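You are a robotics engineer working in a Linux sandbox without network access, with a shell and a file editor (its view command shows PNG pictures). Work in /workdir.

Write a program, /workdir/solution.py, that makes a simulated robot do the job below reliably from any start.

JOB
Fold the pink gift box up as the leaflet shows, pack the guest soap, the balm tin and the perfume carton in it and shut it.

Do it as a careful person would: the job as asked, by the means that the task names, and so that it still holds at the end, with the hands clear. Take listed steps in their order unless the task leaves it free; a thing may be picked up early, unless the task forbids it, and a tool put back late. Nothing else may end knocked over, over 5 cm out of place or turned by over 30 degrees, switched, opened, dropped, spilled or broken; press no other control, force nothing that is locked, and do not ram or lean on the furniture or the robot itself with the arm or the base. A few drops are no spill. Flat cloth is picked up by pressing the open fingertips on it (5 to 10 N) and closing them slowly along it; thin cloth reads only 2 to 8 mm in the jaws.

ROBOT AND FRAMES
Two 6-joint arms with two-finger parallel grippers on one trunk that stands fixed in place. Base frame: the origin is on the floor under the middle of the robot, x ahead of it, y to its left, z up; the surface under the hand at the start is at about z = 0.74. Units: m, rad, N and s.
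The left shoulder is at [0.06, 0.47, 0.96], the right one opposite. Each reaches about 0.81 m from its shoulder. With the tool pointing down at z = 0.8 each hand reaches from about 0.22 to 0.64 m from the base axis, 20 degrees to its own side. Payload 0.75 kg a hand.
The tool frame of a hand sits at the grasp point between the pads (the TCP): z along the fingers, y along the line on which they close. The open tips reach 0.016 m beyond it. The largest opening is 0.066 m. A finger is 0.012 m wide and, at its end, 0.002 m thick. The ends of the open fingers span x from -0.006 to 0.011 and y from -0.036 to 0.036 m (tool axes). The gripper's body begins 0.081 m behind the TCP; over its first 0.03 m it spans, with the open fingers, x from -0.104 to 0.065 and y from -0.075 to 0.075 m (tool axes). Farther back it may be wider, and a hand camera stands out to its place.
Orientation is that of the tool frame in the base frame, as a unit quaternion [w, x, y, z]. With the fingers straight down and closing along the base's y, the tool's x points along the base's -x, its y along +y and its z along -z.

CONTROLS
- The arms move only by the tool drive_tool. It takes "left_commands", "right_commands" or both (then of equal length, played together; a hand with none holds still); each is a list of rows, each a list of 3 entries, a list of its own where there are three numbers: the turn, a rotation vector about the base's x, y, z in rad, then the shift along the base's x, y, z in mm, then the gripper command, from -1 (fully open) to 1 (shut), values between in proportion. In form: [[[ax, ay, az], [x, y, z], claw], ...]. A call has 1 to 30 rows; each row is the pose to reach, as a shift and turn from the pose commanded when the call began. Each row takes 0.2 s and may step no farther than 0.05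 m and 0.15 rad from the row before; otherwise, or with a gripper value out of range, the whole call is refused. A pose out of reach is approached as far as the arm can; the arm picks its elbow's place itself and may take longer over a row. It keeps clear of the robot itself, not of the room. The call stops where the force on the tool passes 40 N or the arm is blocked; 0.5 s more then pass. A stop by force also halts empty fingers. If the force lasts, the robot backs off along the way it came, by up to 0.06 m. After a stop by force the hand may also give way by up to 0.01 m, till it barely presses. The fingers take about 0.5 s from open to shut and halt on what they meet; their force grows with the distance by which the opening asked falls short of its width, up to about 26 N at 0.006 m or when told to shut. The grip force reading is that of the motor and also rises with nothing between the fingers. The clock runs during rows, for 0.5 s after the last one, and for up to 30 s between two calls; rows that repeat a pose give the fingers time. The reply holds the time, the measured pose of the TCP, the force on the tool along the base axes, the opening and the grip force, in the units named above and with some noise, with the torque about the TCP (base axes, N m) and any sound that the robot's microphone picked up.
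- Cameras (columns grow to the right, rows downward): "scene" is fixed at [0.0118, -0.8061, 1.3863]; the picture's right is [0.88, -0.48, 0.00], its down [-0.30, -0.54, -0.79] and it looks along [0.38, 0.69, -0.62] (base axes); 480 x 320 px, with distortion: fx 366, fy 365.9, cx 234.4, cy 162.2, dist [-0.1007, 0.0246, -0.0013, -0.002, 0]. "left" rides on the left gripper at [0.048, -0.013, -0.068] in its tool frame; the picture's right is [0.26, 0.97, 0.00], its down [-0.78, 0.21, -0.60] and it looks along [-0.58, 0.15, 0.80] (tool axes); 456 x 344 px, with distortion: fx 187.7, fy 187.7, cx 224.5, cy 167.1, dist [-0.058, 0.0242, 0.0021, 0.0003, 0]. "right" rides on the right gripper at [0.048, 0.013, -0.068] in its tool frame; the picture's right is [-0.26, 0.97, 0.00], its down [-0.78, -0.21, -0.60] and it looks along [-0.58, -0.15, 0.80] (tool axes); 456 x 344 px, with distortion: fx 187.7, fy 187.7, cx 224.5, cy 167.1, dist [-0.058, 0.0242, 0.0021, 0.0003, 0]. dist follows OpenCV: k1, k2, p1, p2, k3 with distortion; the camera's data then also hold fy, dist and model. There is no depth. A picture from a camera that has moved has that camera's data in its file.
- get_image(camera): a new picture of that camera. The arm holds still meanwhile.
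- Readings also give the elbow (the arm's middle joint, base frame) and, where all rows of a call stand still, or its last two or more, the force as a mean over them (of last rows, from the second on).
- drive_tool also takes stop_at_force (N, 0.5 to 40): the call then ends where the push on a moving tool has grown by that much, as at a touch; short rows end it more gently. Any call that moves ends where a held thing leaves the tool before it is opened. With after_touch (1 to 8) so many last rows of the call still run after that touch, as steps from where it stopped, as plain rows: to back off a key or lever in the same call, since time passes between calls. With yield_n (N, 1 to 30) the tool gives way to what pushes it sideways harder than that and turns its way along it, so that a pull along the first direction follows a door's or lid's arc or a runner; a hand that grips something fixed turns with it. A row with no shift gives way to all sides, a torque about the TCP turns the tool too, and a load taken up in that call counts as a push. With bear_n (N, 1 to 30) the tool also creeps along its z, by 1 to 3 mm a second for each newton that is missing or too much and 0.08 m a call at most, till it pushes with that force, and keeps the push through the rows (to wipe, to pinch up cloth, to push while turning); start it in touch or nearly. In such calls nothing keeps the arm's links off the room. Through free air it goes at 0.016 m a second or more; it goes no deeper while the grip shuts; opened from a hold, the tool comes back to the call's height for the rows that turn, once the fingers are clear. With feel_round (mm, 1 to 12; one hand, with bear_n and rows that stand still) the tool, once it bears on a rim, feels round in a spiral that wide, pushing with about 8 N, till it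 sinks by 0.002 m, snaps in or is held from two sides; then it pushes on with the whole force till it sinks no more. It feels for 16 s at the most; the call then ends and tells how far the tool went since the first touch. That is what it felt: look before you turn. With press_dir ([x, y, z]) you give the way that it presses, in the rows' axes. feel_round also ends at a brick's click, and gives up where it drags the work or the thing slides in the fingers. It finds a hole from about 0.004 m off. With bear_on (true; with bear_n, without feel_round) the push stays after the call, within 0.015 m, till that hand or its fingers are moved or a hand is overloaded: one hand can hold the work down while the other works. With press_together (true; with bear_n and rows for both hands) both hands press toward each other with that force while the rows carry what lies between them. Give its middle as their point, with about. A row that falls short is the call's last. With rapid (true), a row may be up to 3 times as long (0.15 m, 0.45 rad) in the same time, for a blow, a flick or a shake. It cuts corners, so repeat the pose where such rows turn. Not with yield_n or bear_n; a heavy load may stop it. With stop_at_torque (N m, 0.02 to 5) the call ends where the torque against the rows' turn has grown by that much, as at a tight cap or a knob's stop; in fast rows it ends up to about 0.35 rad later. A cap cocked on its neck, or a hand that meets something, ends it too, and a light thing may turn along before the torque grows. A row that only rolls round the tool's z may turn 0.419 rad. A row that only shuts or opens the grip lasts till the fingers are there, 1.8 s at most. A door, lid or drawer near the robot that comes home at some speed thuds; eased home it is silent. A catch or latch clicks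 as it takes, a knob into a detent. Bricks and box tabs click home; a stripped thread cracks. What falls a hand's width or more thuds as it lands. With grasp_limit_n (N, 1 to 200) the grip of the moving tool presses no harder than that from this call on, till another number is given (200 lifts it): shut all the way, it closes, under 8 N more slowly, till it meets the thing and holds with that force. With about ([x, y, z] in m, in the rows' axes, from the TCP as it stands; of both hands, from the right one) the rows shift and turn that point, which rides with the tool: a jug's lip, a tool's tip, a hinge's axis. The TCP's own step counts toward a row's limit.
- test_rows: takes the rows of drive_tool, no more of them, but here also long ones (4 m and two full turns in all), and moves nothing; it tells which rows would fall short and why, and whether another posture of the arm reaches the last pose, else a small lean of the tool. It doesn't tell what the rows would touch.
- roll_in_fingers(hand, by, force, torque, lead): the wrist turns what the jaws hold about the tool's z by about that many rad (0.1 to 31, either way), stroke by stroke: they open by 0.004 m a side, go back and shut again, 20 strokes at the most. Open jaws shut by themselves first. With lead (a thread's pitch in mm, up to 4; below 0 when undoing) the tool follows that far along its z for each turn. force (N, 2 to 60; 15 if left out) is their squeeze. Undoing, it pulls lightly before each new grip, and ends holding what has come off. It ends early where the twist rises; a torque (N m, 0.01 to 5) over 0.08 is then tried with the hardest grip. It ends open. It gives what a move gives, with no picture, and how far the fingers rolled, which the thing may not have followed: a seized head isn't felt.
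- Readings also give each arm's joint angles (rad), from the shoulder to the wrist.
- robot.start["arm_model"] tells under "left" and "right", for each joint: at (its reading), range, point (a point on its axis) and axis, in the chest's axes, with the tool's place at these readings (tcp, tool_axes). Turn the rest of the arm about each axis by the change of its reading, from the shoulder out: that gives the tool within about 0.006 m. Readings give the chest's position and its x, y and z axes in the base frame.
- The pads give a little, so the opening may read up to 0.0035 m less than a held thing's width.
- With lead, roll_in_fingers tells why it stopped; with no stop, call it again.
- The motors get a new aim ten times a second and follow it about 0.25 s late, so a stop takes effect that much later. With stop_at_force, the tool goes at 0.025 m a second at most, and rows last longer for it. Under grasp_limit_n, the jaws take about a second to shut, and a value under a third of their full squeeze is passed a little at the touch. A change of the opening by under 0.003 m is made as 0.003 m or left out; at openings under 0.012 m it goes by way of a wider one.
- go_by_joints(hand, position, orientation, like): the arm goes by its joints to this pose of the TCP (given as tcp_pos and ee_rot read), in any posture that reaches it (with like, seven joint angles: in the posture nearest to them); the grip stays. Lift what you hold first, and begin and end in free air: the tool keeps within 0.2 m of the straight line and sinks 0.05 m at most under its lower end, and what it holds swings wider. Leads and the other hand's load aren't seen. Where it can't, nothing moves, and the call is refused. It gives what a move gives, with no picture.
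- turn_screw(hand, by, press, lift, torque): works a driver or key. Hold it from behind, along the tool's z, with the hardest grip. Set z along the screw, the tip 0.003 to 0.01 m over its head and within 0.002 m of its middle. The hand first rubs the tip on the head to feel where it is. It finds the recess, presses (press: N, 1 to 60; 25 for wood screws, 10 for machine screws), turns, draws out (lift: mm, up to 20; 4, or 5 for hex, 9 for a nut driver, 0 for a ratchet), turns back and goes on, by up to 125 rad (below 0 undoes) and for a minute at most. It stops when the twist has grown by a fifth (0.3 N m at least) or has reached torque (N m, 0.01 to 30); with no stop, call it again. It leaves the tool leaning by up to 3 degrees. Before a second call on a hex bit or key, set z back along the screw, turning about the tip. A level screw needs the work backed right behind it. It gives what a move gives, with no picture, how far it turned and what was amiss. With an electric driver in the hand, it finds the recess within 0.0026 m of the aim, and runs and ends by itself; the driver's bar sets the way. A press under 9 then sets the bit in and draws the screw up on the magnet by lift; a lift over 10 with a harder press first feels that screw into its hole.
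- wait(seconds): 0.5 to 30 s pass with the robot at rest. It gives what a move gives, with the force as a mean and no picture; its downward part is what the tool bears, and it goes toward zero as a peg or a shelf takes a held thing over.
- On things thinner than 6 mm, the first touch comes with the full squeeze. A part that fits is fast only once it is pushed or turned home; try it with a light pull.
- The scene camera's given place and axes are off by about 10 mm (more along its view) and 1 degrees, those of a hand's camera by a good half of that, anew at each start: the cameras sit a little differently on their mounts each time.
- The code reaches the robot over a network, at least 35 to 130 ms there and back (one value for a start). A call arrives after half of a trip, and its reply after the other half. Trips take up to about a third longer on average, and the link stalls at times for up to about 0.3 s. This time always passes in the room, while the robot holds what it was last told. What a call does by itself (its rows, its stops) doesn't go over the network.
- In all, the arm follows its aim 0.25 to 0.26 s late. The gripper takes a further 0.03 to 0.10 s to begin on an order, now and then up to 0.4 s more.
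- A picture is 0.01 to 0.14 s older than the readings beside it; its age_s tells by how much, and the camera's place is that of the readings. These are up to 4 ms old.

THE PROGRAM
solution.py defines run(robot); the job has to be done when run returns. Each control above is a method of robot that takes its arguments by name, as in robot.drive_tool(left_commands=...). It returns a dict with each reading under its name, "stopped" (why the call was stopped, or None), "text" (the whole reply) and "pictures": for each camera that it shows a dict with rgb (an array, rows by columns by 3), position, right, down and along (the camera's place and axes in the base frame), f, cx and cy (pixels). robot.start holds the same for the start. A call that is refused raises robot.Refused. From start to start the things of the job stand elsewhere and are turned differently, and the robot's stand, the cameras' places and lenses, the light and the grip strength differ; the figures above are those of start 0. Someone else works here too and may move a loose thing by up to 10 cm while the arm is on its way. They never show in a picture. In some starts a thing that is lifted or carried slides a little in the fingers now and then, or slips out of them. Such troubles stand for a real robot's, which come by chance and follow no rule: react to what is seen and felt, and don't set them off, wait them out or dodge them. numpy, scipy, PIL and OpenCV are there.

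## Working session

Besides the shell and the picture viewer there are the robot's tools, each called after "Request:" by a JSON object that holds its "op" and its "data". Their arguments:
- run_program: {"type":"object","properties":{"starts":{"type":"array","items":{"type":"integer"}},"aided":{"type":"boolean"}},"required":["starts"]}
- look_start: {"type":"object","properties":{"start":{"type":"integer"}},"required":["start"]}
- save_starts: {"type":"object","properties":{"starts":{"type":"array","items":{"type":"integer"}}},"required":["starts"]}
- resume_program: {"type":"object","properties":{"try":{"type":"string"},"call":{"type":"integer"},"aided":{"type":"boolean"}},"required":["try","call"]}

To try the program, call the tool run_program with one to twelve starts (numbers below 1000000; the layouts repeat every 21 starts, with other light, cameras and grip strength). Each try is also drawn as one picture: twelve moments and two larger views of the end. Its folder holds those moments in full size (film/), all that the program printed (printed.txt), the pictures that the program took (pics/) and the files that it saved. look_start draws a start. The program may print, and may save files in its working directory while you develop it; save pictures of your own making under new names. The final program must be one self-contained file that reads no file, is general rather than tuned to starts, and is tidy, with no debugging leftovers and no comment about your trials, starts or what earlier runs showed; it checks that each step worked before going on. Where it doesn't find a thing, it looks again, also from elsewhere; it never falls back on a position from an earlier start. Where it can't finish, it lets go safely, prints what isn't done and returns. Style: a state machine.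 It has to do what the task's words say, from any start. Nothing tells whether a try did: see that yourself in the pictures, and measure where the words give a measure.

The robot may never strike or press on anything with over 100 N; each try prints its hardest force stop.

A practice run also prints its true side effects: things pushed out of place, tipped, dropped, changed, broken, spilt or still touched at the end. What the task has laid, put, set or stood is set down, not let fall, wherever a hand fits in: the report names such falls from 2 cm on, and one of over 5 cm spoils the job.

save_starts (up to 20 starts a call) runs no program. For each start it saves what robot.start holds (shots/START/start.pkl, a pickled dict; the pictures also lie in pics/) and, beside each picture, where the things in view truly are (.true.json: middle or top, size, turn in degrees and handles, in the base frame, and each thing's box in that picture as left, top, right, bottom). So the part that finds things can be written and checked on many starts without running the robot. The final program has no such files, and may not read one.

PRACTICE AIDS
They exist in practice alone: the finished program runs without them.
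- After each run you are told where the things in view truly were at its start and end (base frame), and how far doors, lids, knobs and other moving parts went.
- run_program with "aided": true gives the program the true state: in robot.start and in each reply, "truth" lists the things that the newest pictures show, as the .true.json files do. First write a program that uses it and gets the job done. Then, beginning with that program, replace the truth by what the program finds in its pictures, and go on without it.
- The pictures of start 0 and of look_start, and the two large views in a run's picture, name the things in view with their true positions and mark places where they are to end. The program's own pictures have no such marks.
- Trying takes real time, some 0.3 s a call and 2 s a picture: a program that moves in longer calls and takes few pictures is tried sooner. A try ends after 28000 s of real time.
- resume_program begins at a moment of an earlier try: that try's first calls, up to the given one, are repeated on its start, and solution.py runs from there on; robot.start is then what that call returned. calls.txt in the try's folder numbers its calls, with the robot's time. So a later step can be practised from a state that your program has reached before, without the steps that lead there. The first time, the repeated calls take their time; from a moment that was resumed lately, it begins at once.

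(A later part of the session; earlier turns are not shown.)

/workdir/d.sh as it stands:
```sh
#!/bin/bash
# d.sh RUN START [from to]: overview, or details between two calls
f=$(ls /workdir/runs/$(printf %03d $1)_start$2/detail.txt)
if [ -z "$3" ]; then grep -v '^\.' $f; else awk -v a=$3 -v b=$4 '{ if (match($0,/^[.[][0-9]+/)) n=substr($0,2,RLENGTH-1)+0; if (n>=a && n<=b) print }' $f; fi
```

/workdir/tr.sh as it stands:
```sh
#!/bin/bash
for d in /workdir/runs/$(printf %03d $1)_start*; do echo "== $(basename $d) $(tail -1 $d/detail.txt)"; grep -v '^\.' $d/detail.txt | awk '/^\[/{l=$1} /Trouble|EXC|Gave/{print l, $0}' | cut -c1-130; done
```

Request:
{"op": "run_program", "data": {"starts": [1002,1053,1110,1013,1018,1026,1067,1073,1120], "aided": true}}

```text
start 1002: the program ran to its end; ended at 922 s after 440 calls; force stops 0; side effects: none; picture: runs/079_start1002/film.png
truly, at the start (base frame, m): pink gift box middle [0.321, 0.021, 0.741], turned -122.0 degrees; guest soap middle [0.553, 0.141, 0.749], turned 117.0 degrees; pink gift box inside top [0.323, 0.02, 0.743], turned -122.0 degrees; balm tin middle [0.454, 0.204, 0.749], turned -22.0 degrees; perfume carton middle [0.463, -0.25, 0.75], turned -110.0 degrees; pink gift box left side middle [0.378, 0.112, 0.741], turned to 0.0 degrees (shut 90.0, open 0.0); pink gift box left front ear middle [0.311, 0.154, 0.741], turned to -0.0 degrees (shut 90.0, open 0.0); pink gift box left back ear middle [0.443, 0.072, 0.741], turned to 0.0 degrees (shut 90.0, open 0.0); pink gift box right back ear middle [0.33, -0.11, 0.741], turned to 0.0 degrees (shut 90.0, open 0.0); pink gift box right lid wing middle [0.4, -0.141, 0.741], turned to 0.0 degrees (shut 90.0, open 0.0); pink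 gift box right side middle [0.265, -0.07, 0.741], turned to 0.0 degrees (shut 90.0, open 0.0); pink gift box back wall middle [0.387, -0.019, 0.741], turned to -0.0 degrees (shut 90.0, open 0.0); pink gift box lid middle [0.448, -0.057, 0.741], turned to -0.0 degrees (shut 90.0, open 0.0); pink gift box left lid wing middle [0.501, 0.024, 0.741], turned to 0.0 degrees (shut 90.0, open 0.0); pink gift box right front ear middle [0.198, -0.028, 0.741], turned to -0.0 degrees (shut 90.0, open 0.0); pink gift box lid flap middle [0.506, -0.093, 0.741], turned to 0.0 degrees (shut 90.0, open 0.0)
truly, at the end (base frame, m): pink gift box middle [0.402, -0.005, 0.741], turned -91.0 degrees; guest soap middle [0.609, 0.296, 0.749], turned 89.0 degrees; pink gift box inside top [0.403, -0.005, 0.743], turned -91.0 degrees; balm tin middle [0.571, 0.394, 0.749], turned 8.0 degrees; perfume carton middle [0.481, -0.308, 0.75], turned -92.0 degrees; pink gift box right side middle [0.4, -0.092, 0.762], turned to 88.9 degrees (shut 90.0, open 0.0); pink gift box left side middle [0.403, 0.082, 0.762], turned to 88.8 degrees (shut 90.0, open 0.0); pink gift box right back ear middle [0.454, -0.07, 0.762], turned to 90.1 degrees (shut 90.0, open 0.0); pink gift box wall top middle [0.348, -0.004, 0.783], turned to 86.4 degrees (shut 90.0, open 0.0); pink gift box left back ear middle [0.456, 0.058, 0.762], turned to 90.4 degrees (shut 90.0, open 0.0)
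truly, parts that move: pink gift box left side turns from 90 (shut) to 0 (open) degrees: 0 at the start, 0 to 138 on the way, 88.8 at the end; pink gift box left front ear turns from 90 (shut) to 0 (open) degrees: -0 at the start, -5.2 to 144.6 on the way, 89.5 at the end; pink gift box left back ear turns from 90 (shut) to 0 (open) degrees: 0 at the start, -5.2 to 172 on the way, 90.4 at the end; pink gift box right back ear turns from 90 (shut) to 0 (open) degrees: 0 at the start, -9.4 to 172 on the way, 90.1 at the end; pink gift box right lid wing turns from 90 (shut) to 0 (open) degrees: 0 at the start, 0 to 172 on the way, 89.3 at the end; pink gift box right side turns from 90 (shut) to 0 (open) degrees: 0 at the start, 0 to 139.9 on the way, 88.9 at the end; pink gift box back wall turns from 90 (shut) to 0 (open) degrees: -0 at the start, -0.8 to 90.7 on the way, 20.8 at the end; pink gift box lid turns from 90 (shut) to 0 (open) degrees: -0 at the start, -0.7 to 11.5 on the way, 0 at the end
Gave up: 6 tries failed at folding the left wing. Not done: folding the box, packing the guest soap, packing the perfume carton, packing the balm tin, shutting the lid.
calls 441 pics 126 cpu 16 clock 922.2

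start 1053: the program ran to its end; ended at 671 s after 331 calls; force stops 0; side effects: none; picture: runs/079_start1053/film.png
truly, at the start (base frame, m): pink gift box middle [0.411, -0.049, 0.741], turned 107.0 degrees; guest soap middle [0.396, 0.135, 0.749], turned -68.0 degrees; pink gift box inside top [0.41, -0.05, 0.743], turned 107.0 degrees; balm tin middle [0.52, 0.209, 0.749], turned 92.0 degrees; perfume carton middle [0.378, -0.267, 0.75], turned -158.0 degrees; pink gift box right side middle [0.379, 0.053, 0.741], turned to 0.0 degrees (shut 90.0, open 0.0); pink gift box right back ear middle [0.306, 0.03, 0.741], turned to 0.0 degrees (shut 90.0, open 0.0); pink gift box right front ear middle [0.455, 0.076, 0.741], turned to -0.0 degrees (shut 90.0, open 0.0); pink gift box right lid wing middle [0.238, -0.003, 0.741], turned to 0.0 degrees (shut 90.0, open 0.0); pink gift box left lid wing middle [0.296, -0.187, 0.741], turned to 0.0 degrees (shut 90.0, open 0.0); pink gift box back wall middle [0.338, -0.073, 0.741], turned to -0.0 degrees (shut 90.0, open 0.0); pink gift box left back ear middle [0.371, -0.174, 0.741], turned to 0.0 degrees (shut 90.0, open 0.0); pink gift box lid middle [0.269, -0.094, 0.741], turned to -0.0 degrees (shut 90.0, open 0.0); pink gift box front wall middle [0.485, -0.026, 0.741], turned to -0.0 degrees (shut 90.0, open 0.0); pink gift box lid flap middle [0.205, -0.114, 0.741], turned to 0.0 degrees (shut 90.0, open 0.0); pink gift box wall top middle [0.508, -0.019, 0.741], turned to -0.0 degrees (shut 90.0, open 0.0)
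truly, at the end (base frame, m): pink gift box middle [0.393, 0.003, 0.742], turned 5.0 degrees; guest soap middle [0.536, 0.402, 0.749], turned -89.0 degrees; pink gift box inside top [0.393, 0.004, 0.743], turned 5.0 degrees; balm tin middle [0.578, 0.302, 0.749], turned 130.0 degrees; perfume carton middle [0.354, -0.296, 0.75], turned 46.0 degrees; pink gift box lid flap middle [0.375, 0.219, 0.742], turned to -0.0 degrees (shut 90.0, open 0.0); pink gift box left lid wing middle [0.284, 0.146, 0.742], turned to 0.1 degrees (shut 90.0, open 0.0); pink gift box lid middle [0.38, 0.151, 0.742], turned to 0.0 degrees (shut 90.0, open 0.0); pink gift box left front ear middle [0.336, -0.056, 0.763], turned to 89.5 degrees (shut 90.0, open 0.0); pink gift box left back ear middle [0.323, 0.057, 0.763], turned to 73.7 degrees (shut 90.0, open 0.0); pink gift box wall top middle [0.397, -0.051, 0.784], turned to 70.4 degrees (shut 90.0, open 0.0); pink gift box right lid wing middle [0.477, 0.162, 0.742], turned to 0.1 degrees (shut 90.0, open 0.0); pink gift box back wall middle [0.386, 0.08, 0.742], turned to -0.0 degrees (shut 90.0, open 0.0); pink gift box front wall middle [0.397, -0.054, 0.762], turned to 89.5 degrees (shut 90.0, open 0.0); pink gift box inner wall middle [0.397, -0.047, 0.765], turned to 107.2 degrees (shut 90.0, open 0.0); pink gift box right back ear middle [0.453, 0.069, 0.763], turned to 70.8 degrees (shut 90.0, open 0.0)
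truly, parts that move: pink gift box right side turns from 90 (shut) to 0 (open) degrees: 0 at the start, 0 to 139 on the way, 88 at the end; pink gift box right back ear turns from 90 (shut) to 0 (open) degrees: 0 at the start, -7 to 138.8 on the way, 70.8 at the end; pink gift box right front ear turns from 90 (shut) to 0 (open) degrees: -0 at the start, -7 to 144.8 on the way, 89.5 at the end; pink gift box right lid wing turns from 90 (shut) to 0 (open) degrees: 0 at the start, 0 to 0.1 on the way, 0.1 at the end; pink gift box left lid wing turns from 90 (shut) to 0 (open) degrees: 0 at the start, 0 to 0.1 on the way, 0.1 at the end; pink gift box back wall turns from 90 (shut) to 0 (open) degrees: -0 at the start, -0.5 to 1.5 on the way, -0 at the end; pink gift box left back ear turns from 90 (shut) to 0 (open) degrees: 0 at the start, -4.6 to 143.6 on the way, 73.7 at the end; pink gift box lid turns from 90 (shut) to 0 (open) degrees: -0 at the start, -0.1 to 0.4 on the way, 0 at the end
Gave up: 5 tries failed at locking the front wall. Not done: folding the box, packing the guest soap, packing the perfume carton, packing the balm tin, shutting the lid.
calls 332 pics 96 cpu 13 clock 670.8

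start 1110: the program ran to its end; ended at 1081 s after 528 calls; force stops 0; side effects: none; picture: runs/079_start1110/film.png
truly, at the start (base frame, m): pink gift box middle [0.41, -0.023, 0.741], turned -156.0 degrees; guest soap middle [0.56, 0.323, 0.749], turned -13.0 degrees; pink gift box inside top [0.411, -0.025, 0.743], turned -156.0 degrees; balm tin middle [0.47, 0.217, 0.749], turned -72.0 degrees; perfume carton middle [0.404, -0.303, 0.75], turned -45.0 degrees; pink gift box inner wall middle [0.359, 0.091, 0.741], turned to 0.0 degrees (shut 90.0, open 0.0); pink gift box right side middle [0.312, -0.067, 0.741], turned to 0.0 degrees (shut 90.0, open 0.0); pink gift box left front ear middle [0.476, 0.093, 0.741], turned to -0.0 degrees (shut 90.0, open 0.0); pink gift box right back ear middle [0.344, -0.136, 0.741], turned to 0.0 degrees (shut 90.0, open 0.0); pink gift box wall top middle [0.369, 0.069, 0.741], turned to -0.0 degrees (shut 90.0, open 0.0); pink gift box right front ear middle [0.281, 0.005, 0.741], turned to -0.0 degrees (shut 90.0, open 0.0); pink gift box front wall middle [0.379, 0.048, 0.741], turned to -0.0 degrees (shut 90.0, open 0.0); pink gift box right lid wing middle [0.384, -0.201, 0.741], turned to 0.0 degrees (shut 90.0, open 0.0); pink gift box back wall middle [0.442, -0.094, 0.741], turned to -0.0 degrees (shut 90.0, open 0.0); pink gift box left side middle [0.508, 0.021, 0.741], turned to 0.0 degrees (shut 90.0, open 0.0); pink gift box lid middle [0.471, -0.159, 0.741], turned to -0.0 degrees (shut 90.0, open 0.0)
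truly, at the end (base frame, m): pink gift box middle [0.373, -0.025, 0.741], turned -3.0 degrees; pink gift box inside top [0.373, -0.023, 0.743], turned -3.0 degrees; pink gift box wall top middle [0.37, -0.078, 0.782], turned to 94.7 degrees (shut 90.0, open 0.0); pink gift box front wall middle [0.37, -0.081, 0.762], turned to 89.3 degrees (shut 90.0, open 0.0); pink gift box inner wall middle [0.37, -0.074, 0.762], turned to 84.3 degrees (shut 90.0, open 0.0); pink gift box left back ear middle [0.312, 0.032, 0.762], turned to 89.3 degrees (shut 90.0, open 0.0); pink gift box lid middle [0.373, -0.018, 0.78], turned to 95.7 degrees (shut 90.0, open 0.0); pink gift box left side middle [0.286, -0.02, 0.762], turned to 89.9 degrees (shut 90.0, open 0.0); pink gift box left lid wing middle [0.291, -0.015, 0.765], turned to 91.7 degrees (shut 90.0, open 0.0); pink gift box back wall middle [0.376, 0.033, 0.762], turned to 87.1 degrees (shut 90.0, open 0.0)
truly, parts that move: pink gift box inner wall turns from 90 (shut) to 0 (open) degrees: 0 at the start, 0 to 107.2 on the way, 84.3 at the end; pink gift box right side turns from 90 (shut) to 0 (open) degrees: 0 at the start, 0 to 137 on the way, 89.9 at the end; pink gift box left front ear turns from 90 (shut) to 0 (open) degrees: -0 at the start, -7.5 to 143.9 on the way, 89.5 at the end; pink gift box right back ear turns from 90 (shut) to 0 (open) degrees: 0 at the start, -3.7 to 172 on the way, 89.3 at the end; pink gift box wall top turns from 90 (shut) to 0 (open) degrees: -0 at the start, -0 to 120.7 on the way, 94.7 at the end; pink gift box right front ear turns from 90 (shut) to 0 (open) degrees: -0 at the start, -3.7 to 141.3 on the way, 89.5 at the end; pink gift box front wall turns from 90 (shut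) to 0 (open) degrees: -0 at the start, -0.2 to 90.6 on the way, 89.3 at the end; pink gift box right lid wing turns from 90 (shut) to 0 (open) degrees: 0 at the start, 0 to 172 on the way, 90.5 at the end
The box is folded, packed and shut.
calls 529 pics 160 cpu 19 clock 1081.4

start 1013: the program ran to its end; ended at 1024 s after 501 calls; force stops 0; side effects: none; picture: runs/079_start1013/film.png
truly, at the start (base frame, m): pink gift box middle [0.309, -0.066, 0.741], turned -108.0 degrees; guest soap middle [0.419, 0.156, 0.749], turned -12.0 degrees; pink gift box inside top [0.311, -0.067, 0.743], turned -108.0 degrees; balm tin middle [0.328, 0.148, 0.749], turned 69.0 degrees; perfume carton middle [0.537, -0.248, 0.75], turned -30.0 degrees; pink gift box left front ear middle [0.267, 0.06, 0.741], turned to -0.0 degrees (shut 90.0, open 0.0); pink gift box left side middle [0.342, 0.036, 0.741], turned to 0.0 degrees (shut 90.0, open 0.0); pink gift box right side middle [0.277, -0.168, 0.741], turned to 0.0 degrees (shut 90.0, open 0.0); pink gift box front wall middle [0.236, -0.043, 0.741], turned to -0.0 degrees (shut 90.0, open 0.0); pink gift box left back ear middle [0.415, 0.012, 0.741], turned to 0.0 degrees (shut 90.0, open 0.0); pink gift box right front ear middle [0.201, -0.144, 0.741], turned to -0.0 degrees (shut 90.0, open 0.0); pink gift box wall top middle [0.213, -0.035, 0.741], turned to -0.0 degrees (shut 90.0, open 0.0); pink gift box inner wall middle [0.19, -0.028, 0.741], turned to -0.0 degrees (shut 90.0, open 0.0); pink gift box back wall middle [0.383, -0.09, 0.741], turned to -0.0 degrees (shut 90.0, open 0.0); pink gift box right back ear middle [0.35, -0.191, 0.741], turned to 0.0 degrees (shut 90.0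, open 0.0); pink gift box left lid wing middle [0.483, -0.02, 0.741], turned to 0.0 degrees (shut 90.0, open 0.0)
truly, at the end (base frame, m): pink gift box inside top [0.369, -0.014, 0.743], turned 0.0 degrees; pink gift box wall top middle [0.369, -0.069, 0.782], turned to 94.6 degrees (shut 90.0, open 0.0); pink gift box front wall middle [0.369, -0.072, 0.762], turned to 89.3 degrees (shut 90.0, open 0.0); pink gift box inner wall middle [0.369, -0.065, 0.762], turned to 84.4 degrees (shut 90.0, open 0.0); pink gift box back wall middle [0.369, 0.042, 0.762], turned to 87.3 degrees (shut 90.0, open 0.0); pink gift box left side middle [0.283, -0.016, 0.762], turned to 89.8 degrees (shut 90.0, open 0.0); pink gift box left lid wing middle [0.287, -0.01, 0.765], turned to 90.9 degrees (shut 90.0, open 0.0); pink gift box lid middle [0.369, -0.009, 0.78], turned to 95.6 degrees (shut 90.0, open 0.0)
truly, parts that move: pink gift box left front ear turns from 90 (shut) to 0 (open) degrees: -0 at the start, -7 to 147 on the way, 89.5 at the end; pink gift box left side turns from 90 (shut) to 0 (open) degrees: 0 at the start, 0 to 139 on the way, 89.8 at the end; pink gift box right side turns from 90 (shut) to 0 (open) degrees: 0 at the start, 0 to 138.8 on the way, 89.8 at the end; pink gift box front wall turns from 90 (shut) to 0 (open) degrees: -0 at the start, -0.2 to 90.4 on the way, 89.3 at the end; pink gift box left back ear turns from 90 (shut) to 0 (open) degrees: 0 at the start, -6.9 to 172 on the way, 90.7 at the end; pink gift box right front ear turns from 90 (shut) to 0 (open) degrees: -0 at the start, -6.6 to 144.9 on the way, 89.5 at the end; pink gift box wall top turns from 90 (shut) to 0 (open) degrees: -0 at the start, -0 to 114.2 on the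 way, 94.6 at the end; pink gift box inner wall turns from 90 (shut) to 0 (open) degrees: -0 at the start, -0 to 106 on the way, 84.4 at the end
The box is folded, packed and shut.
calls 502 pics 152 cpu 18 clock 1023.9

start 1018: the program ran to its end; ended at 948 s after 469 calls; force stops 0; side effects: none; picture: runs/079_start1018/film.png
truly, at the start (base frame, m): pink gift box middle [0.381, 0.037, 0.741], turned -75.0 degrees; guest soap middle [0.328, 0.26, 0.749], turned -46.0 degrees; pink gift box inside top [0.382, 0.038, 0.743], turned -75.0 degrees; balm tin middle [0.474, 0.26, 0.749], turned -102.0 degrees; perfume carton middle [0.353, -0.164, 0.75], turned -97.0 degrees; pink gift box right front ear middle [0.332, -0.086, 0.741], turned to -0.0 degrees (shut 90.0, open 0.0); pink gift box inner wall middle [0.26, 0.006, 0.741], turned to 0.0 degrees (shut 90.0, open 0.0); pink gift box wall top middle [0.283, 0.012, 0.741], turned to -0.0 degrees (shut 90.0, open 0.0); pink gift box front wall middle [0.306, 0.018, 0.741], turned to -0.0 degrees (shut 90.0, open 0.0); pink gift box right side middle [0.408, -0.066, 0.741], turned to 0.0 degrees (shut 90.0, open 0.0); pink gift box left front ear middle [0.277, 0.121, 0.741], turned to -0.0 degrees (shut 90.0, open 0.0); pink gift box right back ear middle [0.482, -0.046, 0.741], turned to 0.0 degrees (shut 90.0, open 0.0); pink gift box left back ear middle [0.428, 0.16, 0.741], turned to 0.0 degrees (shut 90.0, open 0.0); pink gift box back wall middle [0.455, 0.057, 0.741], turned to -0.0 degrees (shut 90.0, open 0.0); pink gift box left side middle [0.353, 0.141, 0.741], turned to 0.0 degrees (shut 90.0, open 0.0); pink gift box left lid wing middle [0.503, 0.17, 0.741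], turned to 0.0 degrees (shut 90.0, open 0.0)
truly, at the end (base frame, m): pink gift box inside top [0.376, -0.015, 0.743], turned -1.0 degrees; pink gift box wall top middle [0.376, -0.07, 0.782], turned to 95.1 degrees (shut 90.0, open 0.0); pink gift box front wall middle [0.375, -0.074, 0.762], turned to 89.3 degrees (shut 90.0, open 0.0); pink gift box inner wall middle [0.376, -0.067, 0.762], turned to 83.9 degrees (shut 90.0, open 0.0); pink gift box back wall middle [0.377, 0.041, 0.762], turned to 87.2 degrees (shut 90.0, open 0.0); pink gift box left side middle [0.289, -0.016, 0.762], turned to 89.8 degrees (shut 90.0, open 0.0); pink gift box left lid wing middle [0.294, -0.011, 0.765], turned to 90.9 degrees (shut 90.0, open 0.0); pink gift box lid middle [0.376, -0.01, 0.779], turned to 96.2 degrees (shut 90.0, open 0.0)
truly, parts that move: pink gift box right front ear turns from 90 (shut) to 0 (open) degrees: -0 at the start, -5.6 to 144.7 on the way, 89.5 at the end; pink gift box inner wall turns from 90 (shut) to 0 (open) degrees: 0 at the start, 0 to 106.9 on the way, 83.9 at the end; pink gift box wall top turns from 90 (shut) to 0 (open) degrees: -0 at the start, -0 to 135 on the way, 95.1 at the end; pink gift box front wall turns from 90 (shut) to 0 (open) degrees: -0 at the start, -0.1 to 90.5 on the way, 89.3 at the end; pink gift box right side turns from 90 (shut) to 0 (open) degrees: 0 at the start, 0 to 138.2 on the way, 89.8 at the end; pink gift box left front ear turns from 90 (shut) to 0 (open) degrees: -0 at the start, -6.4 to 146.4 on the way, 89.5 at the end; pink gift box right back ear turns from 90 (shut) to 0 (open) degrees: 0 at the start, -5.6 to 172 on the way, 89.3 at the end; pink gift box left back ear turns from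 90 (shut) to 0 (open) degrees: 0 at the start, -6.4 to 172 on the way, 89.4 at the end
The box is folded, packed and shut.
calls 470 pics 141 cpu 18 clock 948.0

start 1026: the program ran to its end; ended at 1260 s after 653 calls; force stops 0; side effects: none; picture: runs/079_start1026/film.png
truly, at the start (base frame, m): pink gift box middle [0.41, -0.023, 0.741], turned -156.0 degrees; guest soap middle [0.56, 0.323, 0.749], turned -13.0 degrees; pink gift box inside top [0.411, -0.025, 0.743], turned -156.0 degrees; balm tin middle [0.47, 0.217, 0.749], turned -72.0 degrees; perfume carton middle [0.404, -0.303, 0.75], turned -45.0 degrees; pink gift box right side middle [0.312, -0.067, 0.741], turned to 0.0 degrees (shut 90.0, open 0.0); pink gift box right back ear middle [0.344, -0.136, 0.741], turned to 0.0 degrees (shut 90.0, open 0.0); pink gift box back wall middle [0.442, -0.094, 0.741], turned to -0.0 degrees (shut 90.0, open 0.0); pink gift box right front ear middle [0.281, 0.005, 0.741], turned to -0.0 degrees (shut 90.0, open 0.0); pink gift box right lid wing middle [0.384, -0.201, 0.741], turned to 0.0 degrees (shut 90.0, open 0.0); pink gift box front wall middle [0.379, 0.048, 0.741], turned to -0.0 degrees (shut 90.0, open 0.0); pink gift box lid middle [0.471, -0.159, 0.741], turned to -0.0 degrees (shut 90.0, open 0.0); pink gift box wall top middle [0.369, 0.069, 0.741], turned to -0.0 degrees (shut 90.0, open 0.0); pink gift box inner wall middle [0.359, 0.091, 0.741], turned to 0.0 degrees (shut 90.0, open 0.0); pink gift box left side middle [0.508, 0.021, 0.741], turned to 0.0 degrees (shut 90.0, open 0.0); pink gift box left back ear middle [0.539, -0.049, 0.741], turned to 0.0 degrees (shut 90.0, open 0.0)
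truly, at the end (base frame, m): pink gift box inside top [0.374, -0.021, 0.743], turned -2.0 degrees; pink gift box wall top middle [0.372, -0.076, 0.782], turned to 95.0 degrees (shut 90.0, open 0.0); pink gift box front wall middle [0.372, -0.08, 0.762], turned to 89.3 degrees (shut 90.0, open 0.0); pink gift box inner wall middle [0.372, -0.072, 0.762], turned to 84.0 degrees (shut 90.0, open 0.0); pink gift box back wall middle [0.376, 0.035, 0.762], turned to 87.2 degrees (shut 90.0, open 0.0); pink gift box left side middle [0.287, -0.02, 0.762], turned to 89.8 degrees (shut 90.0, open 0.0); pink gift box lid middle [0.374, -0.016, 0.779], turned to 96.4 degrees (shut 90.0, open 0.0); pink gift box left lid wing middle [0.292, -0.014, 0.764], turned to 91.1 degrees (shut 90.0, open 0.0)
truly, parts that move: pink gift box right side turns from 90 (shut) to 0 (open) degrees: 0 at the start, 0 to 137.5 on the way, 90.3 at the end; pink gift box right back ear turns from 90 (shut) to 0 (open) degrees: 0 at the start, -4.5 to 172 on the way, 89.4 at the end; pink gift box back wall turns from 90 (shut) to 0 (open) degrees: -0 at the start, -0.7 to 90.9 on the way, 87.2 at the end; pink gift box right front ear turns from 90 (shut) to 0 (open) degrees: -0 at the start, -4.5 to 144.3 on the way, 89.5 at the end; pink gift box right lid wing turns from 90 (shut) to 0 (open) degrees: 0 at the start, 0 to 172 on the way, 90.2 at the end; pink gift box front wall turns from 90 (shut) to 0 (open) degrees: -0 at the start, -0.1 to 90.4 on the way, 89.3 at the end; pink gift box lid turns from 90 (shut) to 0 (open) degrees: -0 at the start, -2 to 96.4 on the way, 96.4 at the end; pink gift box wall top turns from 90 (shut) to 0 (open) degrees: -0 at the start, -0 to 135.7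 on the way, 95 at the end
The box is folded, packed and shut.
calls 654 pics 220 cpu 22 clock 1260.2

start 1067: the program ran to its end; ended at 1038 s after 513 calls; force stops 0; side effects: none; picture: runs/079_start1067/film.png
truly, at the start (base frame, m): pink gift box middle [0.455, -0.096, 0.741], turned -146.0 degrees; guest soap middle [0.324, 0.155, 0.749], turned 69.0 degrees; pink gift box inside top [0.456, -0.097, 0.743], turned -146.0 degrees; balm tin middle [0.494, 0.18, 0.749], turned -11.0 degrees; perfume carton middle [0.256, -0.245, 0.75], turned 131.0 degrees; pink gift box right side middle [0.366, -0.156, 0.741], turned to 0.0 degrees (shut 90.0, open 0.0); pink gift box right front ear middle [0.322, -0.091, 0.741], turned to -0.0 degrees (shut 90.0, open 0.0); pink gift box right back ear middle [0.41, -0.219, 0.741], turned to 0.0 degrees (shut 90.0, open 0.0); pink gift box inner wall middle [0.385, 0.007, 0.741], turned to 0.0 degrees (shut 90.0, open 0.0); pink gift box front wall middle [0.411, -0.032, 0.741], turned to -0.0 degrees (shut 90.0, open 0.0); pink gift box right lid wing middle [0.46, -0.276, 0.741], turned to 0.0 degrees (shut 90.0, open 0.0); pink gift box wall top middle [0.398, -0.012, 0.741], turned to -0.0 degrees (shut 90.0, open 0.0); pink gift box back wall middle [0.498, -0.16, 0.741], turned to -0.0 degrees (shut 90.0, open 0.0); pink gift box lid middle [0.539, -0.219, 0.741], turned to -0.0 degrees (shut 90.0, open 0.0); pink gift box left front ear middle [0.499, 0.029, 0.741], turned to -0.0 degrees (shut 90.0, open 0.0); pink gift box left side middle [0.543, -0.036, 0.741], turned to 0.0 degrees (shut 90.0, open 0.0)
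truly, at the end (base frame, m): pink gift box inside top [0.394, -0.038, 0.743], turned 0.0 degrees; pink gift box wall top middle [0.393, -0.093, 0.782], turned to 94.8 degrees (shut 90.0, open 0.0); pink gift box front wall middle [0.393, -0.096, 0.762], turned to 89.3 degrees (shut 90.0, open 0.0); pink gift box inner wall middle [0.393, -0.089, 0.762], turned to 84.2 degrees (shut 90.0, open 0.0); pink gift box left side middle [0.307, -0.039, 0.762], turned to 89.9 degrees (shut 90.0, open 0.0); pink gift box left lid wing middle [0.312, -0.033, 0.764], turned to 91.8 degrees (shut 90.0, open 0.0); pink gift box lid middle [0.394, -0.032, 0.779], turned to 96.3 degrees (shut 90.0, open 0.0)
truly, parts that move: pink gift box right side turns from 90 (shut) to 0 (open) degrees: 0 at the start, 0 to 139 on the way, 89.9 at the end; pink gift box right front ear turns from 90 (shut) to 0 (open) degrees: -0 at the start, -7 to 146.1 on the way, 89.5 at the end; pink gift box right back ear turns from 90 (shut) to 0 (open) degrees: 0 at the start, -6.9 to 172 on the way, 90 at the end; pink gift box inner wall turns from 90 (shut) to 0 (open) degrees: 0 at the start, 0 to 105.8 on the way, 84.2 at the end; pink gift box front wall turns from 90 (shut) to 0 (open) degrees: -0 at the start, -0.2 to 90.5 on the way, 89.3 at the end; pink gift box right lid wing turns from 90 (shut) to 0 (open) degrees: 0 at the start, 0 to 172 on the way, 92.1 at the end; pink gift box wall top turns from 90 (shut) to 0 (open) degrees: -0 at the start, -0 to 131.7 on the way, 94.8 at the end; pink gift box back wall turns from 90 (shut) to 0 (open) degrees: -0 at the start, -0.7 to 91 on the way, 87.3 at the end
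The box is folded, packed and shut.
calls 514 pics 153 cpu 18 clock 1038.3

start 1073: the program ran to its end; ended at 1044 s after 526 calls; force stops 0; side effects: none; picture: runs/079_start1073/film.png
truly, at the start (base frame, m): pink gift box middle [0.441, 0.003, 0.741], turned 124.0 degrees; guest soap middle [0.304, 0.18, 0.749], turned -79.0 degrees; pink gift box inside top [0.44, 0.002, 0.743], turned 124.0 degrees; balm tin middle [0.49, 0.268, 0.749], turned 35.0 degrees; perfume carton middle [0.381, -0.351, 0.75], turned -114.0 degrees; pink gift box right front ear middle [0.447, 0.136, 0.741], turned to -0.0 degrees (shut 90.0, open 0.0); pink gift box right side middle [0.381, 0.092, 0.741], turned to 0.0 degrees (shut 90.0, open 0.0); pink gift box right back ear middle [0.318, 0.049, 0.741], turned to 0.0 degrees (shut 90.0, open 0.0); pink gift box lid flap middle [0.261, -0.118, 0.741], turned to 0.0 degrees (shut 90.0, open 0.0); pink gift box lid middle [0.317, -0.08, 0.741], turned to -0.0 degrees (shut 90.0, open 0.0); pink gift box front wall middle [0.505, 0.046, 0.741], turned to -0.0 degrees (shut 90.0, open 0.0); pink gift box wall top middle [0.525, 0.059, 0.741], turned to -0.0 degrees (shut 90.0, open 0.0); pink gift box right lid wing middle [0.261, -0.001, 0.741], turned to 0.0 degrees (shut 90.0, open 0.0); pink gift box inner wall middle [0.545, 0.072, 0.741], turned to 0.0 degrees (shut 90.0, open 0.0); pink gift box back wall middle [0.377, -0.04, 0.741], turned to -0.0 degrees (shut 90.0, open 0.0); pink gift box left lid wing middle [0.369, -0.162, 0.741], turned to 0.0 degrees (shut 90.0, open 0.0)
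truly, at the end (base frame, m): pink gift box inside top [0.382, -0.047, 0.743], turned -4.0 degrees; pink gift box wall top middle [0.378, -0.102, 0.782], turned to 95.0 degrees (shut 90.0, open 0.0); pink gift box front wall middle [0.378, -0.106, 0.762], turned to 89.3 degrees (shut 90.0, open 0.0); pink gift box inner wall middle [0.378, -0.099, 0.762], turned to 84.0 degrees (shut 90.0, open 0.0); pink gift box left side middle [0.295, -0.044, 0.762], turned to 89.9 degrees (shut 90.0, open 0.0); pink gift box left lid wing middle [0.3, -0.039, 0.765], turned to 91.0 degrees (shut 90.0, open 0.0); pink gift box lid middle [0.382, -0.042, 0.78], turned to 95.3 degrees (shut 90.0, open 0.0)
truly, parts that move: pink gift box right front ear turns from 90 (shut) to 0 (open) degrees: -0 at the start, -6.6 to 141.9 on the way, 89.5 at the end; pink gift box right side turns from 90 (shut) to 0 (open) degrees: 0 at the start, 0 to 138.8 on the way, 89.8 at the end; pink gift box right back ear turns from 90 (shut) to 0 (open) degrees: 0 at the start, -6.5 to 172 on the way, 89.3 at the end; pink gift box lid flap turns from 90 (shut) to 0 (open) degrees: 0 at the start, 0 to 123.2 on the way, 84.1 at the end; pink gift box lid turns from 90 (shut) to 0 (open) degrees: -0 at the start, -2 to 96 on the way, 95.3 at the end; pink gift box front wall turns from 90 (shut) to 0 (open) degrees: -0 at the start, -0.1 to 90.6 on the way, 89.3 at the end; pink gift box wall top turns from 90 (shut) to 0 (open) degrees: -0 at the start, -0 to 138.9 on the way, 95 at the end; pink gift box right lid wing turns from 90 (shut) to 0 (open) degrees: 0 at the start, 0 to 172 on the way, 90.9 at the end
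The box is folded, packed and shut.
calls 527 pics 159 cpu 19 clock 1043.6

start 1120: the program ran to its end; ended at 1002 s after 490 calls; force stops 0; side effects: none; picture: runs/079_start1120/film.png
truly, at the start (base frame, m): pink gift box middle [0.358, -0.003, 0.741], turned -103.0 degrees; guest soap middle [0.498, 0.285, 0.749], turned 79.0 degrees; pink gift box inside top [0.36, -0.003, 0.743], turned -103.0 degrees; balm tin middle [0.397, 0.256, 0.749], turned 164.0 degrees; perfume carton middle [0.476, -0.241, 0.75], turned -8.0 degrees; pink gift box left front ear middle [0.305, 0.119, 0.741], turned to -0.0 degrees (shut 90.0, open 0.0); pink gift box left side middle [0.382, 0.102, 0.741], turned to 0.0 degrees (shut 90.0, open 0.0); pink gift box front wall middle [0.283, 0.014, 0.741], turned to -0.0 degrees (shut 90.0, open 0.0); pink gift box wall top middle [0.26, 0.019, 0.741], turned to -0.0 degrees (shut 90.0, open 0.0); pink gift box left back ear middle [0.456, 0.085, 0.741], turned to 0.0 degrees (shut 90.0, open 0.0); pink gift box inner wall middle [0.237, 0.024, 0.741], turned to 0.0 degrees (shut 90.0, open 0.0); pink gift box right front ear middle [0.258, -0.09, 0.741], turned to -0.0 degrees (shut 90.0, open 0.0); pink gift box right side middle [0.335, -0.108, 0.741], turned to 0.0 degrees (shut 90.0, open 0.0); pink gift box back wall middle [0.434, -0.02, 0.741], turned to -0.0 degrees (shut 90.0, open 0.0); pink gift box right back ear middle [0.41, -0.124, 0.741], turned to 0.0 degrees (shut 90.0, open 0.0); pink gift box left lid wing middle [0.527, 0.058, 0.741], turned to 0.0 degrees (shut 90.0, open 0.0)
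truly, at the end (base frame, m): pink gift box inside top [0.38, -0.023, 0.743], turned -1.0 degrees; pink gift box wall top middle [0.379, -0.079, 0.782], turned to 94.8 degrees (shut 90.0, open 0.0); pink gift box front wall middle [0.378, -0.082, 0.762], turned to 89.3 degrees (shut 90.0, open 0.0); pink gift box inner wall middle [0.379, -0.075, 0.762], turned to 84.2 degrees (shut 90.0, open 0.0); pink gift box left side middle [0.293, -0.023, 0.762], turned to 89.8 degrees (shut 90.0, open 0.0); pink gift box left lid wing middle [0.298, -0.018, 0.764], turned to 91.6 degrees (shut 90.0, open 0.0); pink gift box lid middle [0.38, -0.018, 0.779], turned to 96.4 degrees (shut 90.0, open 0.0); pink gift box back wall middle [0.381, 0.033, 0.762], turned to 87.2 degrees (shut 90.0, open 0.0)
truly, parts that move: pink gift box left front ear turns from 90 (shut) to 0 (open) degrees: -0 at the start, -5.9 to 144.8 on the way, 89.5 at the end; pink gift box left side turns from 90 (shut) to 0 (open) degrees: 0 at the start, 0 to 138.2 on the way, 89.8 at the end; pink gift box front wall turns from 90 (shut) to 0 (open) degrees: -0 at the start, -0.1 to 90.5 on the way, 89.3 at the end; pink gift box wall top turns from 90 (shut) to 0 (open) degrees: -0 at the start, -0 to 136.1 on the way, 94.8 at the end; pink gift box left back ear turns from 90 (shut) to 0 (open) degrees: 0 at the start, -5.9 to 172 on the way, 89.4 at the end; pink gift box inner wall turns from 90 (shut) to 0 (open) degrees: 0 at the start, 0 to 107 on the way, 84.2 at the end; pink gift box right front ear turns from 90 (shut) to 0 (open) degrees: -0 at the start, -7.7 to 146.7 on the way, 89.5 at the end; pink gift box right side turns from 90 (shut) to 0 (open) degrees: 0 at the start, 0 to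 139.1 on the way, 89.8 at the end
The box is folded, packed and shut.
calls 491 pics 146 cpu 18 clock 1002.5
```

```bash
cd /workdir; ./tr.sh 79 | cut -c1-120; ./d.sh 79 1053 205 331 | cut -c1-150 | grep -v -E "hovermis|look:|rest:|reach_over|release_side|hover:" | sed -n '/hook/,$p' | head -70
```

```text
== 079_start1002 calls 441 pics 126 cpu 16 clock 922.2
[437] Gave up: 6 tries failed at folding the left wing. Not done: folding the box, packing the guest soap, packing the p
== 079_start1013 calls 502 pics 152 cpu 18 clock 1023.9
[32] Trouble at 'clear': the perfume carton isn't in the fingers
== 079_start1018 calls 470 pics 141 cpu 18 clock 948.0
== 079_start1026 calls 654 pics 220 cpu 22 clock 1260.2
[32] Trouble at 'clear': stopped in row 11 (left hand): the held thing left the tool; the commanded pose is now the meas
[47] Trouble at 'clear': the balm tin is nowhere to be seen
[68] Trouble at 'clear': the balm tin is nowhere to be seen
[89] Trouble at 'clear': the balm tin is nowhere to be seen
[110] Trouble at 'clear': the balm tin is nowhere to be seen
[575] Trouble at 'pack': stopped in row 10 (right hand): the held thing left the tool; the commanded pose is now the mea
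== 079_start1053 calls 332 pics 96 cpu 13 clock 670.8
[328] Gave up: 5 tries failed at locking the front wall. Not done: folding the box, packing the guest soap, packing the 
== 079_start1067 calls 514 pics 153 cpu 18 clock 1038.3
[439] Trouble at 'pack': stopped in row 5 (right hand): the held thing left the tool; the commanded pose is now the meas
== 079_start1073 calls 527 pics 159 cpu 19 clock 1043.6
[446] Trouble at 'pack': stopped in row 14 (left hand): the held thing left the tool; the commanded pose is now the meas
[462] Trouble at 'pack': the box isn't where it was
== 079_start1110 calls 529 pics 160 cpu 19 clock 1081.4
[490] Trouble at 'shut': the box isn't where it was
== 079_start1120 calls 491 pics 146 cpu 18 clock 1002.5
[431] Trouble at 'pack': stopped in row 8 (left hand): the held thing left the tool; the commanded pose is now the measu
[215] 415.5 hook
.217 lever:1805 r[2.7 -124. 3.1] e[0.2 -0.4 1.5] w52.6 |
.218 lever:1807 r[3.1 -125. 2.1] e[0.6 -4.9 0.3] w42.0 |
.219 lever:1814 r[4.2 -123.4 11.4] e[1.7 -1.8 -0.6] w39.0 | top=4 inner=22
.220 lever:1818 r[4.6 -126.2 25.8] e[2.1 0.6 0.7] w51.4 | top=0 inner=7
.221 lever:1805 r[2.6 -121. 2.9] e[0.1 -0.9 1.4] w58.8 |
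.222 lever:1807 r[4. -122.7 1.9] e[1.5 -6.1 0.2] w49.0 | @=(403,-1,0)
.223 lever:1807 r[4.8 -120. 2. ] e[2.3 -3.4 -0.1] w47.6 | @=(403,1,1)
.224 lever:1814 r[5.5 -116.1 14.7] e[3. -0.7 -0.8] w44.4 | top=15 inner=27
.225 lever:1818 r[5.1 -122.8 24. ] e[2.6 -0.8 -1. ] w59.2 | @=(404,3,1) top=1 inner=10
  LOOK err[ 1.9  0.8 -0.7] mis 0.000 top 7/1 inner 0/10 |
.231 pin:1503 l[2.5 -68.6 4.3] e[0. 1.4 -0.5] w0.0 |
.232 slip_under:1826 r[3.9 -136.1 32.1] e[1.4 -0.9 -0.2] w50.0 |
.233 slip_under:1828 r[2.3 -113.3 19.6] e[-0.2 -0.1 -0.4] w50.4 | top=3 inner=12
.234 swing:1839 r[3.3 -109. 29.4] e[0.8 -2.2 -2.9] w50.8 | top=11 inner=20
.235 swing:1841 r[3.3 -102.6 39. ] e[0.8 -2.5 -2.4] w51.0 | top=21 inner=25
.236 swing:1842 r[4.7 -133.6 88.7] e[2.2 -0.4 1.4] w50.0 | top=5 inner=9
.237 slip_under:1826 r[4. -154.3 16.2] e[1.5 -0.5 0.6] w0.0 |
.238 slip_under:1828 r[3.3 -139.5 1.8] e[0.8 -7.7 -1.5] w0.0 |
.239 swing:1839 r[12.7 -117.9 26.3] e[10.2 -8. 4.8] w0.0 | @=(406,7,3) top=23 inner=35
.240 swing:1841 r[8. -81.6 15.8] e[5.5 -4.8 2.1] w0.0 | top=112 fe+=85 fe-=85
.241 swing:1842 r[3.9 -151.9 71.6] e[1.4 -0.1 1.1] w0.0 | top=57 inner=21 fe+=74 fe-=76
  LOOK err[ 3.3  0.6 -0.6] mis 0.000 front -1/0 top 77/57 inner 0/21 |
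[245] 480.5 hook
[245] 480.5 front
.247 pin:1503 l[27.5 37.5 4.6] e[0. 1.5 -0.2] w0.0 |
.248 lift_front:1939 r[-36.7 -106. 32.5] e[0.8 -0.4 0.1] w30.0 |
.249 lift_front:1940 r[-35.2 -81.3 55.4] e[2.3 -5.2 -0.6] w2.2 | front=34 top=60 inner=15
.250 lift_front:1942 r[-35.4 -97.8 71. ] e[2.1 -1.2 -0.4] w30.2 | front=13 top=57
  LOOK err[ 1.6  0.9 -0.6] mis 0.000 front 11/13 top 77/57 inner 0/15 |
.256 roll:1950 r[3.4 -113.5 35.7] e[0.9 0.3 0.5] w66.0 |
.257 roll:1951 r[0.4 -56. 46.8] e[-2.1 0.1 -3.8] w66.0 | front=45
.258 draw_side:1980 l[66.4 12.5 10. ] e[2.2 3. 0.8] w45.2 | @=(407,5,2) s+=92 fe+=88
.259 roll:1955 r[-2.5 -38.8 56.7] e[-5. 3.7 -1.5] w66.0 | @=(406,6,2) front=86 top=51 fe-=103
.260 roll:1957 r[-2.6 -43.3 45.5] e[-5.1 4.3 -1.4] w38.8 | @=(405,8,1) front=89 top=49 fe+=90 fe-=107
.261 roll:1958 r[-4.1 -41. 38.6] e[-6.6 4.7 -3.6] w36.0 | top=59 inner=22 s-=77 fe-=116
.265 roll:1961 r[-4.8 -41.5 43.8] e[-7.3 5.7 -2.1] w39.2 | top=52 s+=82 s-=75 fe+=92 fe-=104
.266 draw_side:1980 l[-67.6 10.8 10. ] e[-3.5 1.3 0.8] w41.6 | @=(405,9,2) s-=92 fe-=90
.267 roll:1963 r[-4.3 -41.2 25.6] e[-6.8 1.1 -9.6] w35.2 | top=80 inner=41 s+=87 fe+=90
.270 roll:1968 r[-4.2 -46.4 17.1] e[-6.7 -3.5 -12.6] w32.4 | @=(410,4,0) top=97 inner=41
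.271 roll:1968 r[-3.6 -47.4 11.8] e[-6.1 -2.9 -13. ] w28.6 | @=(410,2,0) inner=48
.272 roll:1968 r[-3.6 -49.9 10. ] e[-6.1 -2.3 -11.4] w22.4 | @=(410,2,1) inner=60
.273 roll:1968 r[-2.9 -50.8 9.5] e[-5.4 -0.5 -9.5] w21.6 |
.274 lock:1991 r[0.9 -48. 13.7] e[-1.6 2. 0.8] w21.4 | @=(413,4,2) tilt=2 back=2
.275 lock:1995 r[1.7 -51. 3.7] e[-0.8 -1. -2.7] w26.0 | @=(413,0,3) tilt=0 inner=58 back=0
.276 lock:1996 r[2.7 -50.5 3.1] e[0.2 -0.5 -3.2] w8.6 | @=(414,9,3) tilt=1 front=90 top=71 inner=109
.277 lock:1998 r[0.2 -53.6 3.5] e[-2.3 -3.6 -8.4] w8.4 | @=(411,6,3) tilt=0
.278 lock:1999 r[1.6 -49.4 88.1] e[-0.9 0.6 -1.7] w29.6 | @=(410,5,3) inner=104
.279 lock:2002 r[0.8 -41.2 74.9] e[0.8 -1.1 -2.3] w29.6 |
.280 lock:2003 r[0.5 -39.3 76.9] e[0.5 0.7 -0.2] w29.6 | @=(407,3,3)
  LOOK err[2.4 1.7 0.3] mis 0.000 front 90/89 top 82/71 inner 95/104 s+ 92/88 s- 87/88 |
[284] 571.8 front
.286 front:1925 r[2.8 -52.6 23.8] e[0.3 0.4 -0.1] w49.6 |
.287 lock:1991 r[3.6 -50.8 13.7] e[1.1 -0.8 0.8] w8.4 | @=(407,7,4) inner=109
.288 lock:1998 r[4. -51.2 13.4] e[1.5 -1.2 1.5] w8.4 | @=(408,7,4)
.289 lock:1999 r[1.6 -50.7 87.4] e[-0.9 -0.7 -2.5] w29.6 | @=(408,6,4)
.290 lock:2002 r[0.7 -41.1 76.2] e[0.7 -1. -0.9] w29.6 |
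.291 lock:2003 r[-0.9 -39.9 75.6] e[-0.9 0.2 -1.6] w29.6 | @=(404,4,4) inner=107
  LOOK err[ 2.8  1.3 -0.2] mis 0.000 front 90/90 top 82/70 inner 95/107 s+ 92/88 s- 88/88 |
[295] 594.3 front
.297 front:1925 r[1.1 -52.7 22.7] e[-1.4 0.3 -1.2] w49.6 |
.298 lock:1991 r[2.7 -50.7 12.8] e[0.2 -0.7 -0. ] w8.4 | @=(404,7,4)
.299 lock:1998 r[3. -50.7 12.3] e[0.5 -0.7 0.4] w8.4 | @=(405,8,4)
.300 lock:1999 r[1.9 -49.9 87.2] e[-0.6 0.1 -2.7] w30.4 | @=(404,7,4)
.301 lock:2002 r[0.2 -40.9 75.6] e[0.2 -0.9 -1.5] w30.4 |
.302 lock:2003 r[-1.4 -40.3 76.4] e[-1.4 -0.3 -0.8] w30.4 | @=(401,4,4)
  LOOK err[1.9 1.  0.1] mis 0.000 front 90/90 top 82/70 inner 95/107 s+ 92/88 s- 88/88 |
[306] 616.8 front
.308 front:1925 r[2.1 -53.4 23.5] e[-0.4 -0.4 -0.4] w50.0 |
.309 lock:1991 r[3.4 -50.6 13.1] e[0.9 -0.6 0.3] w8.4 | @=(401,7,4) inner=109
```

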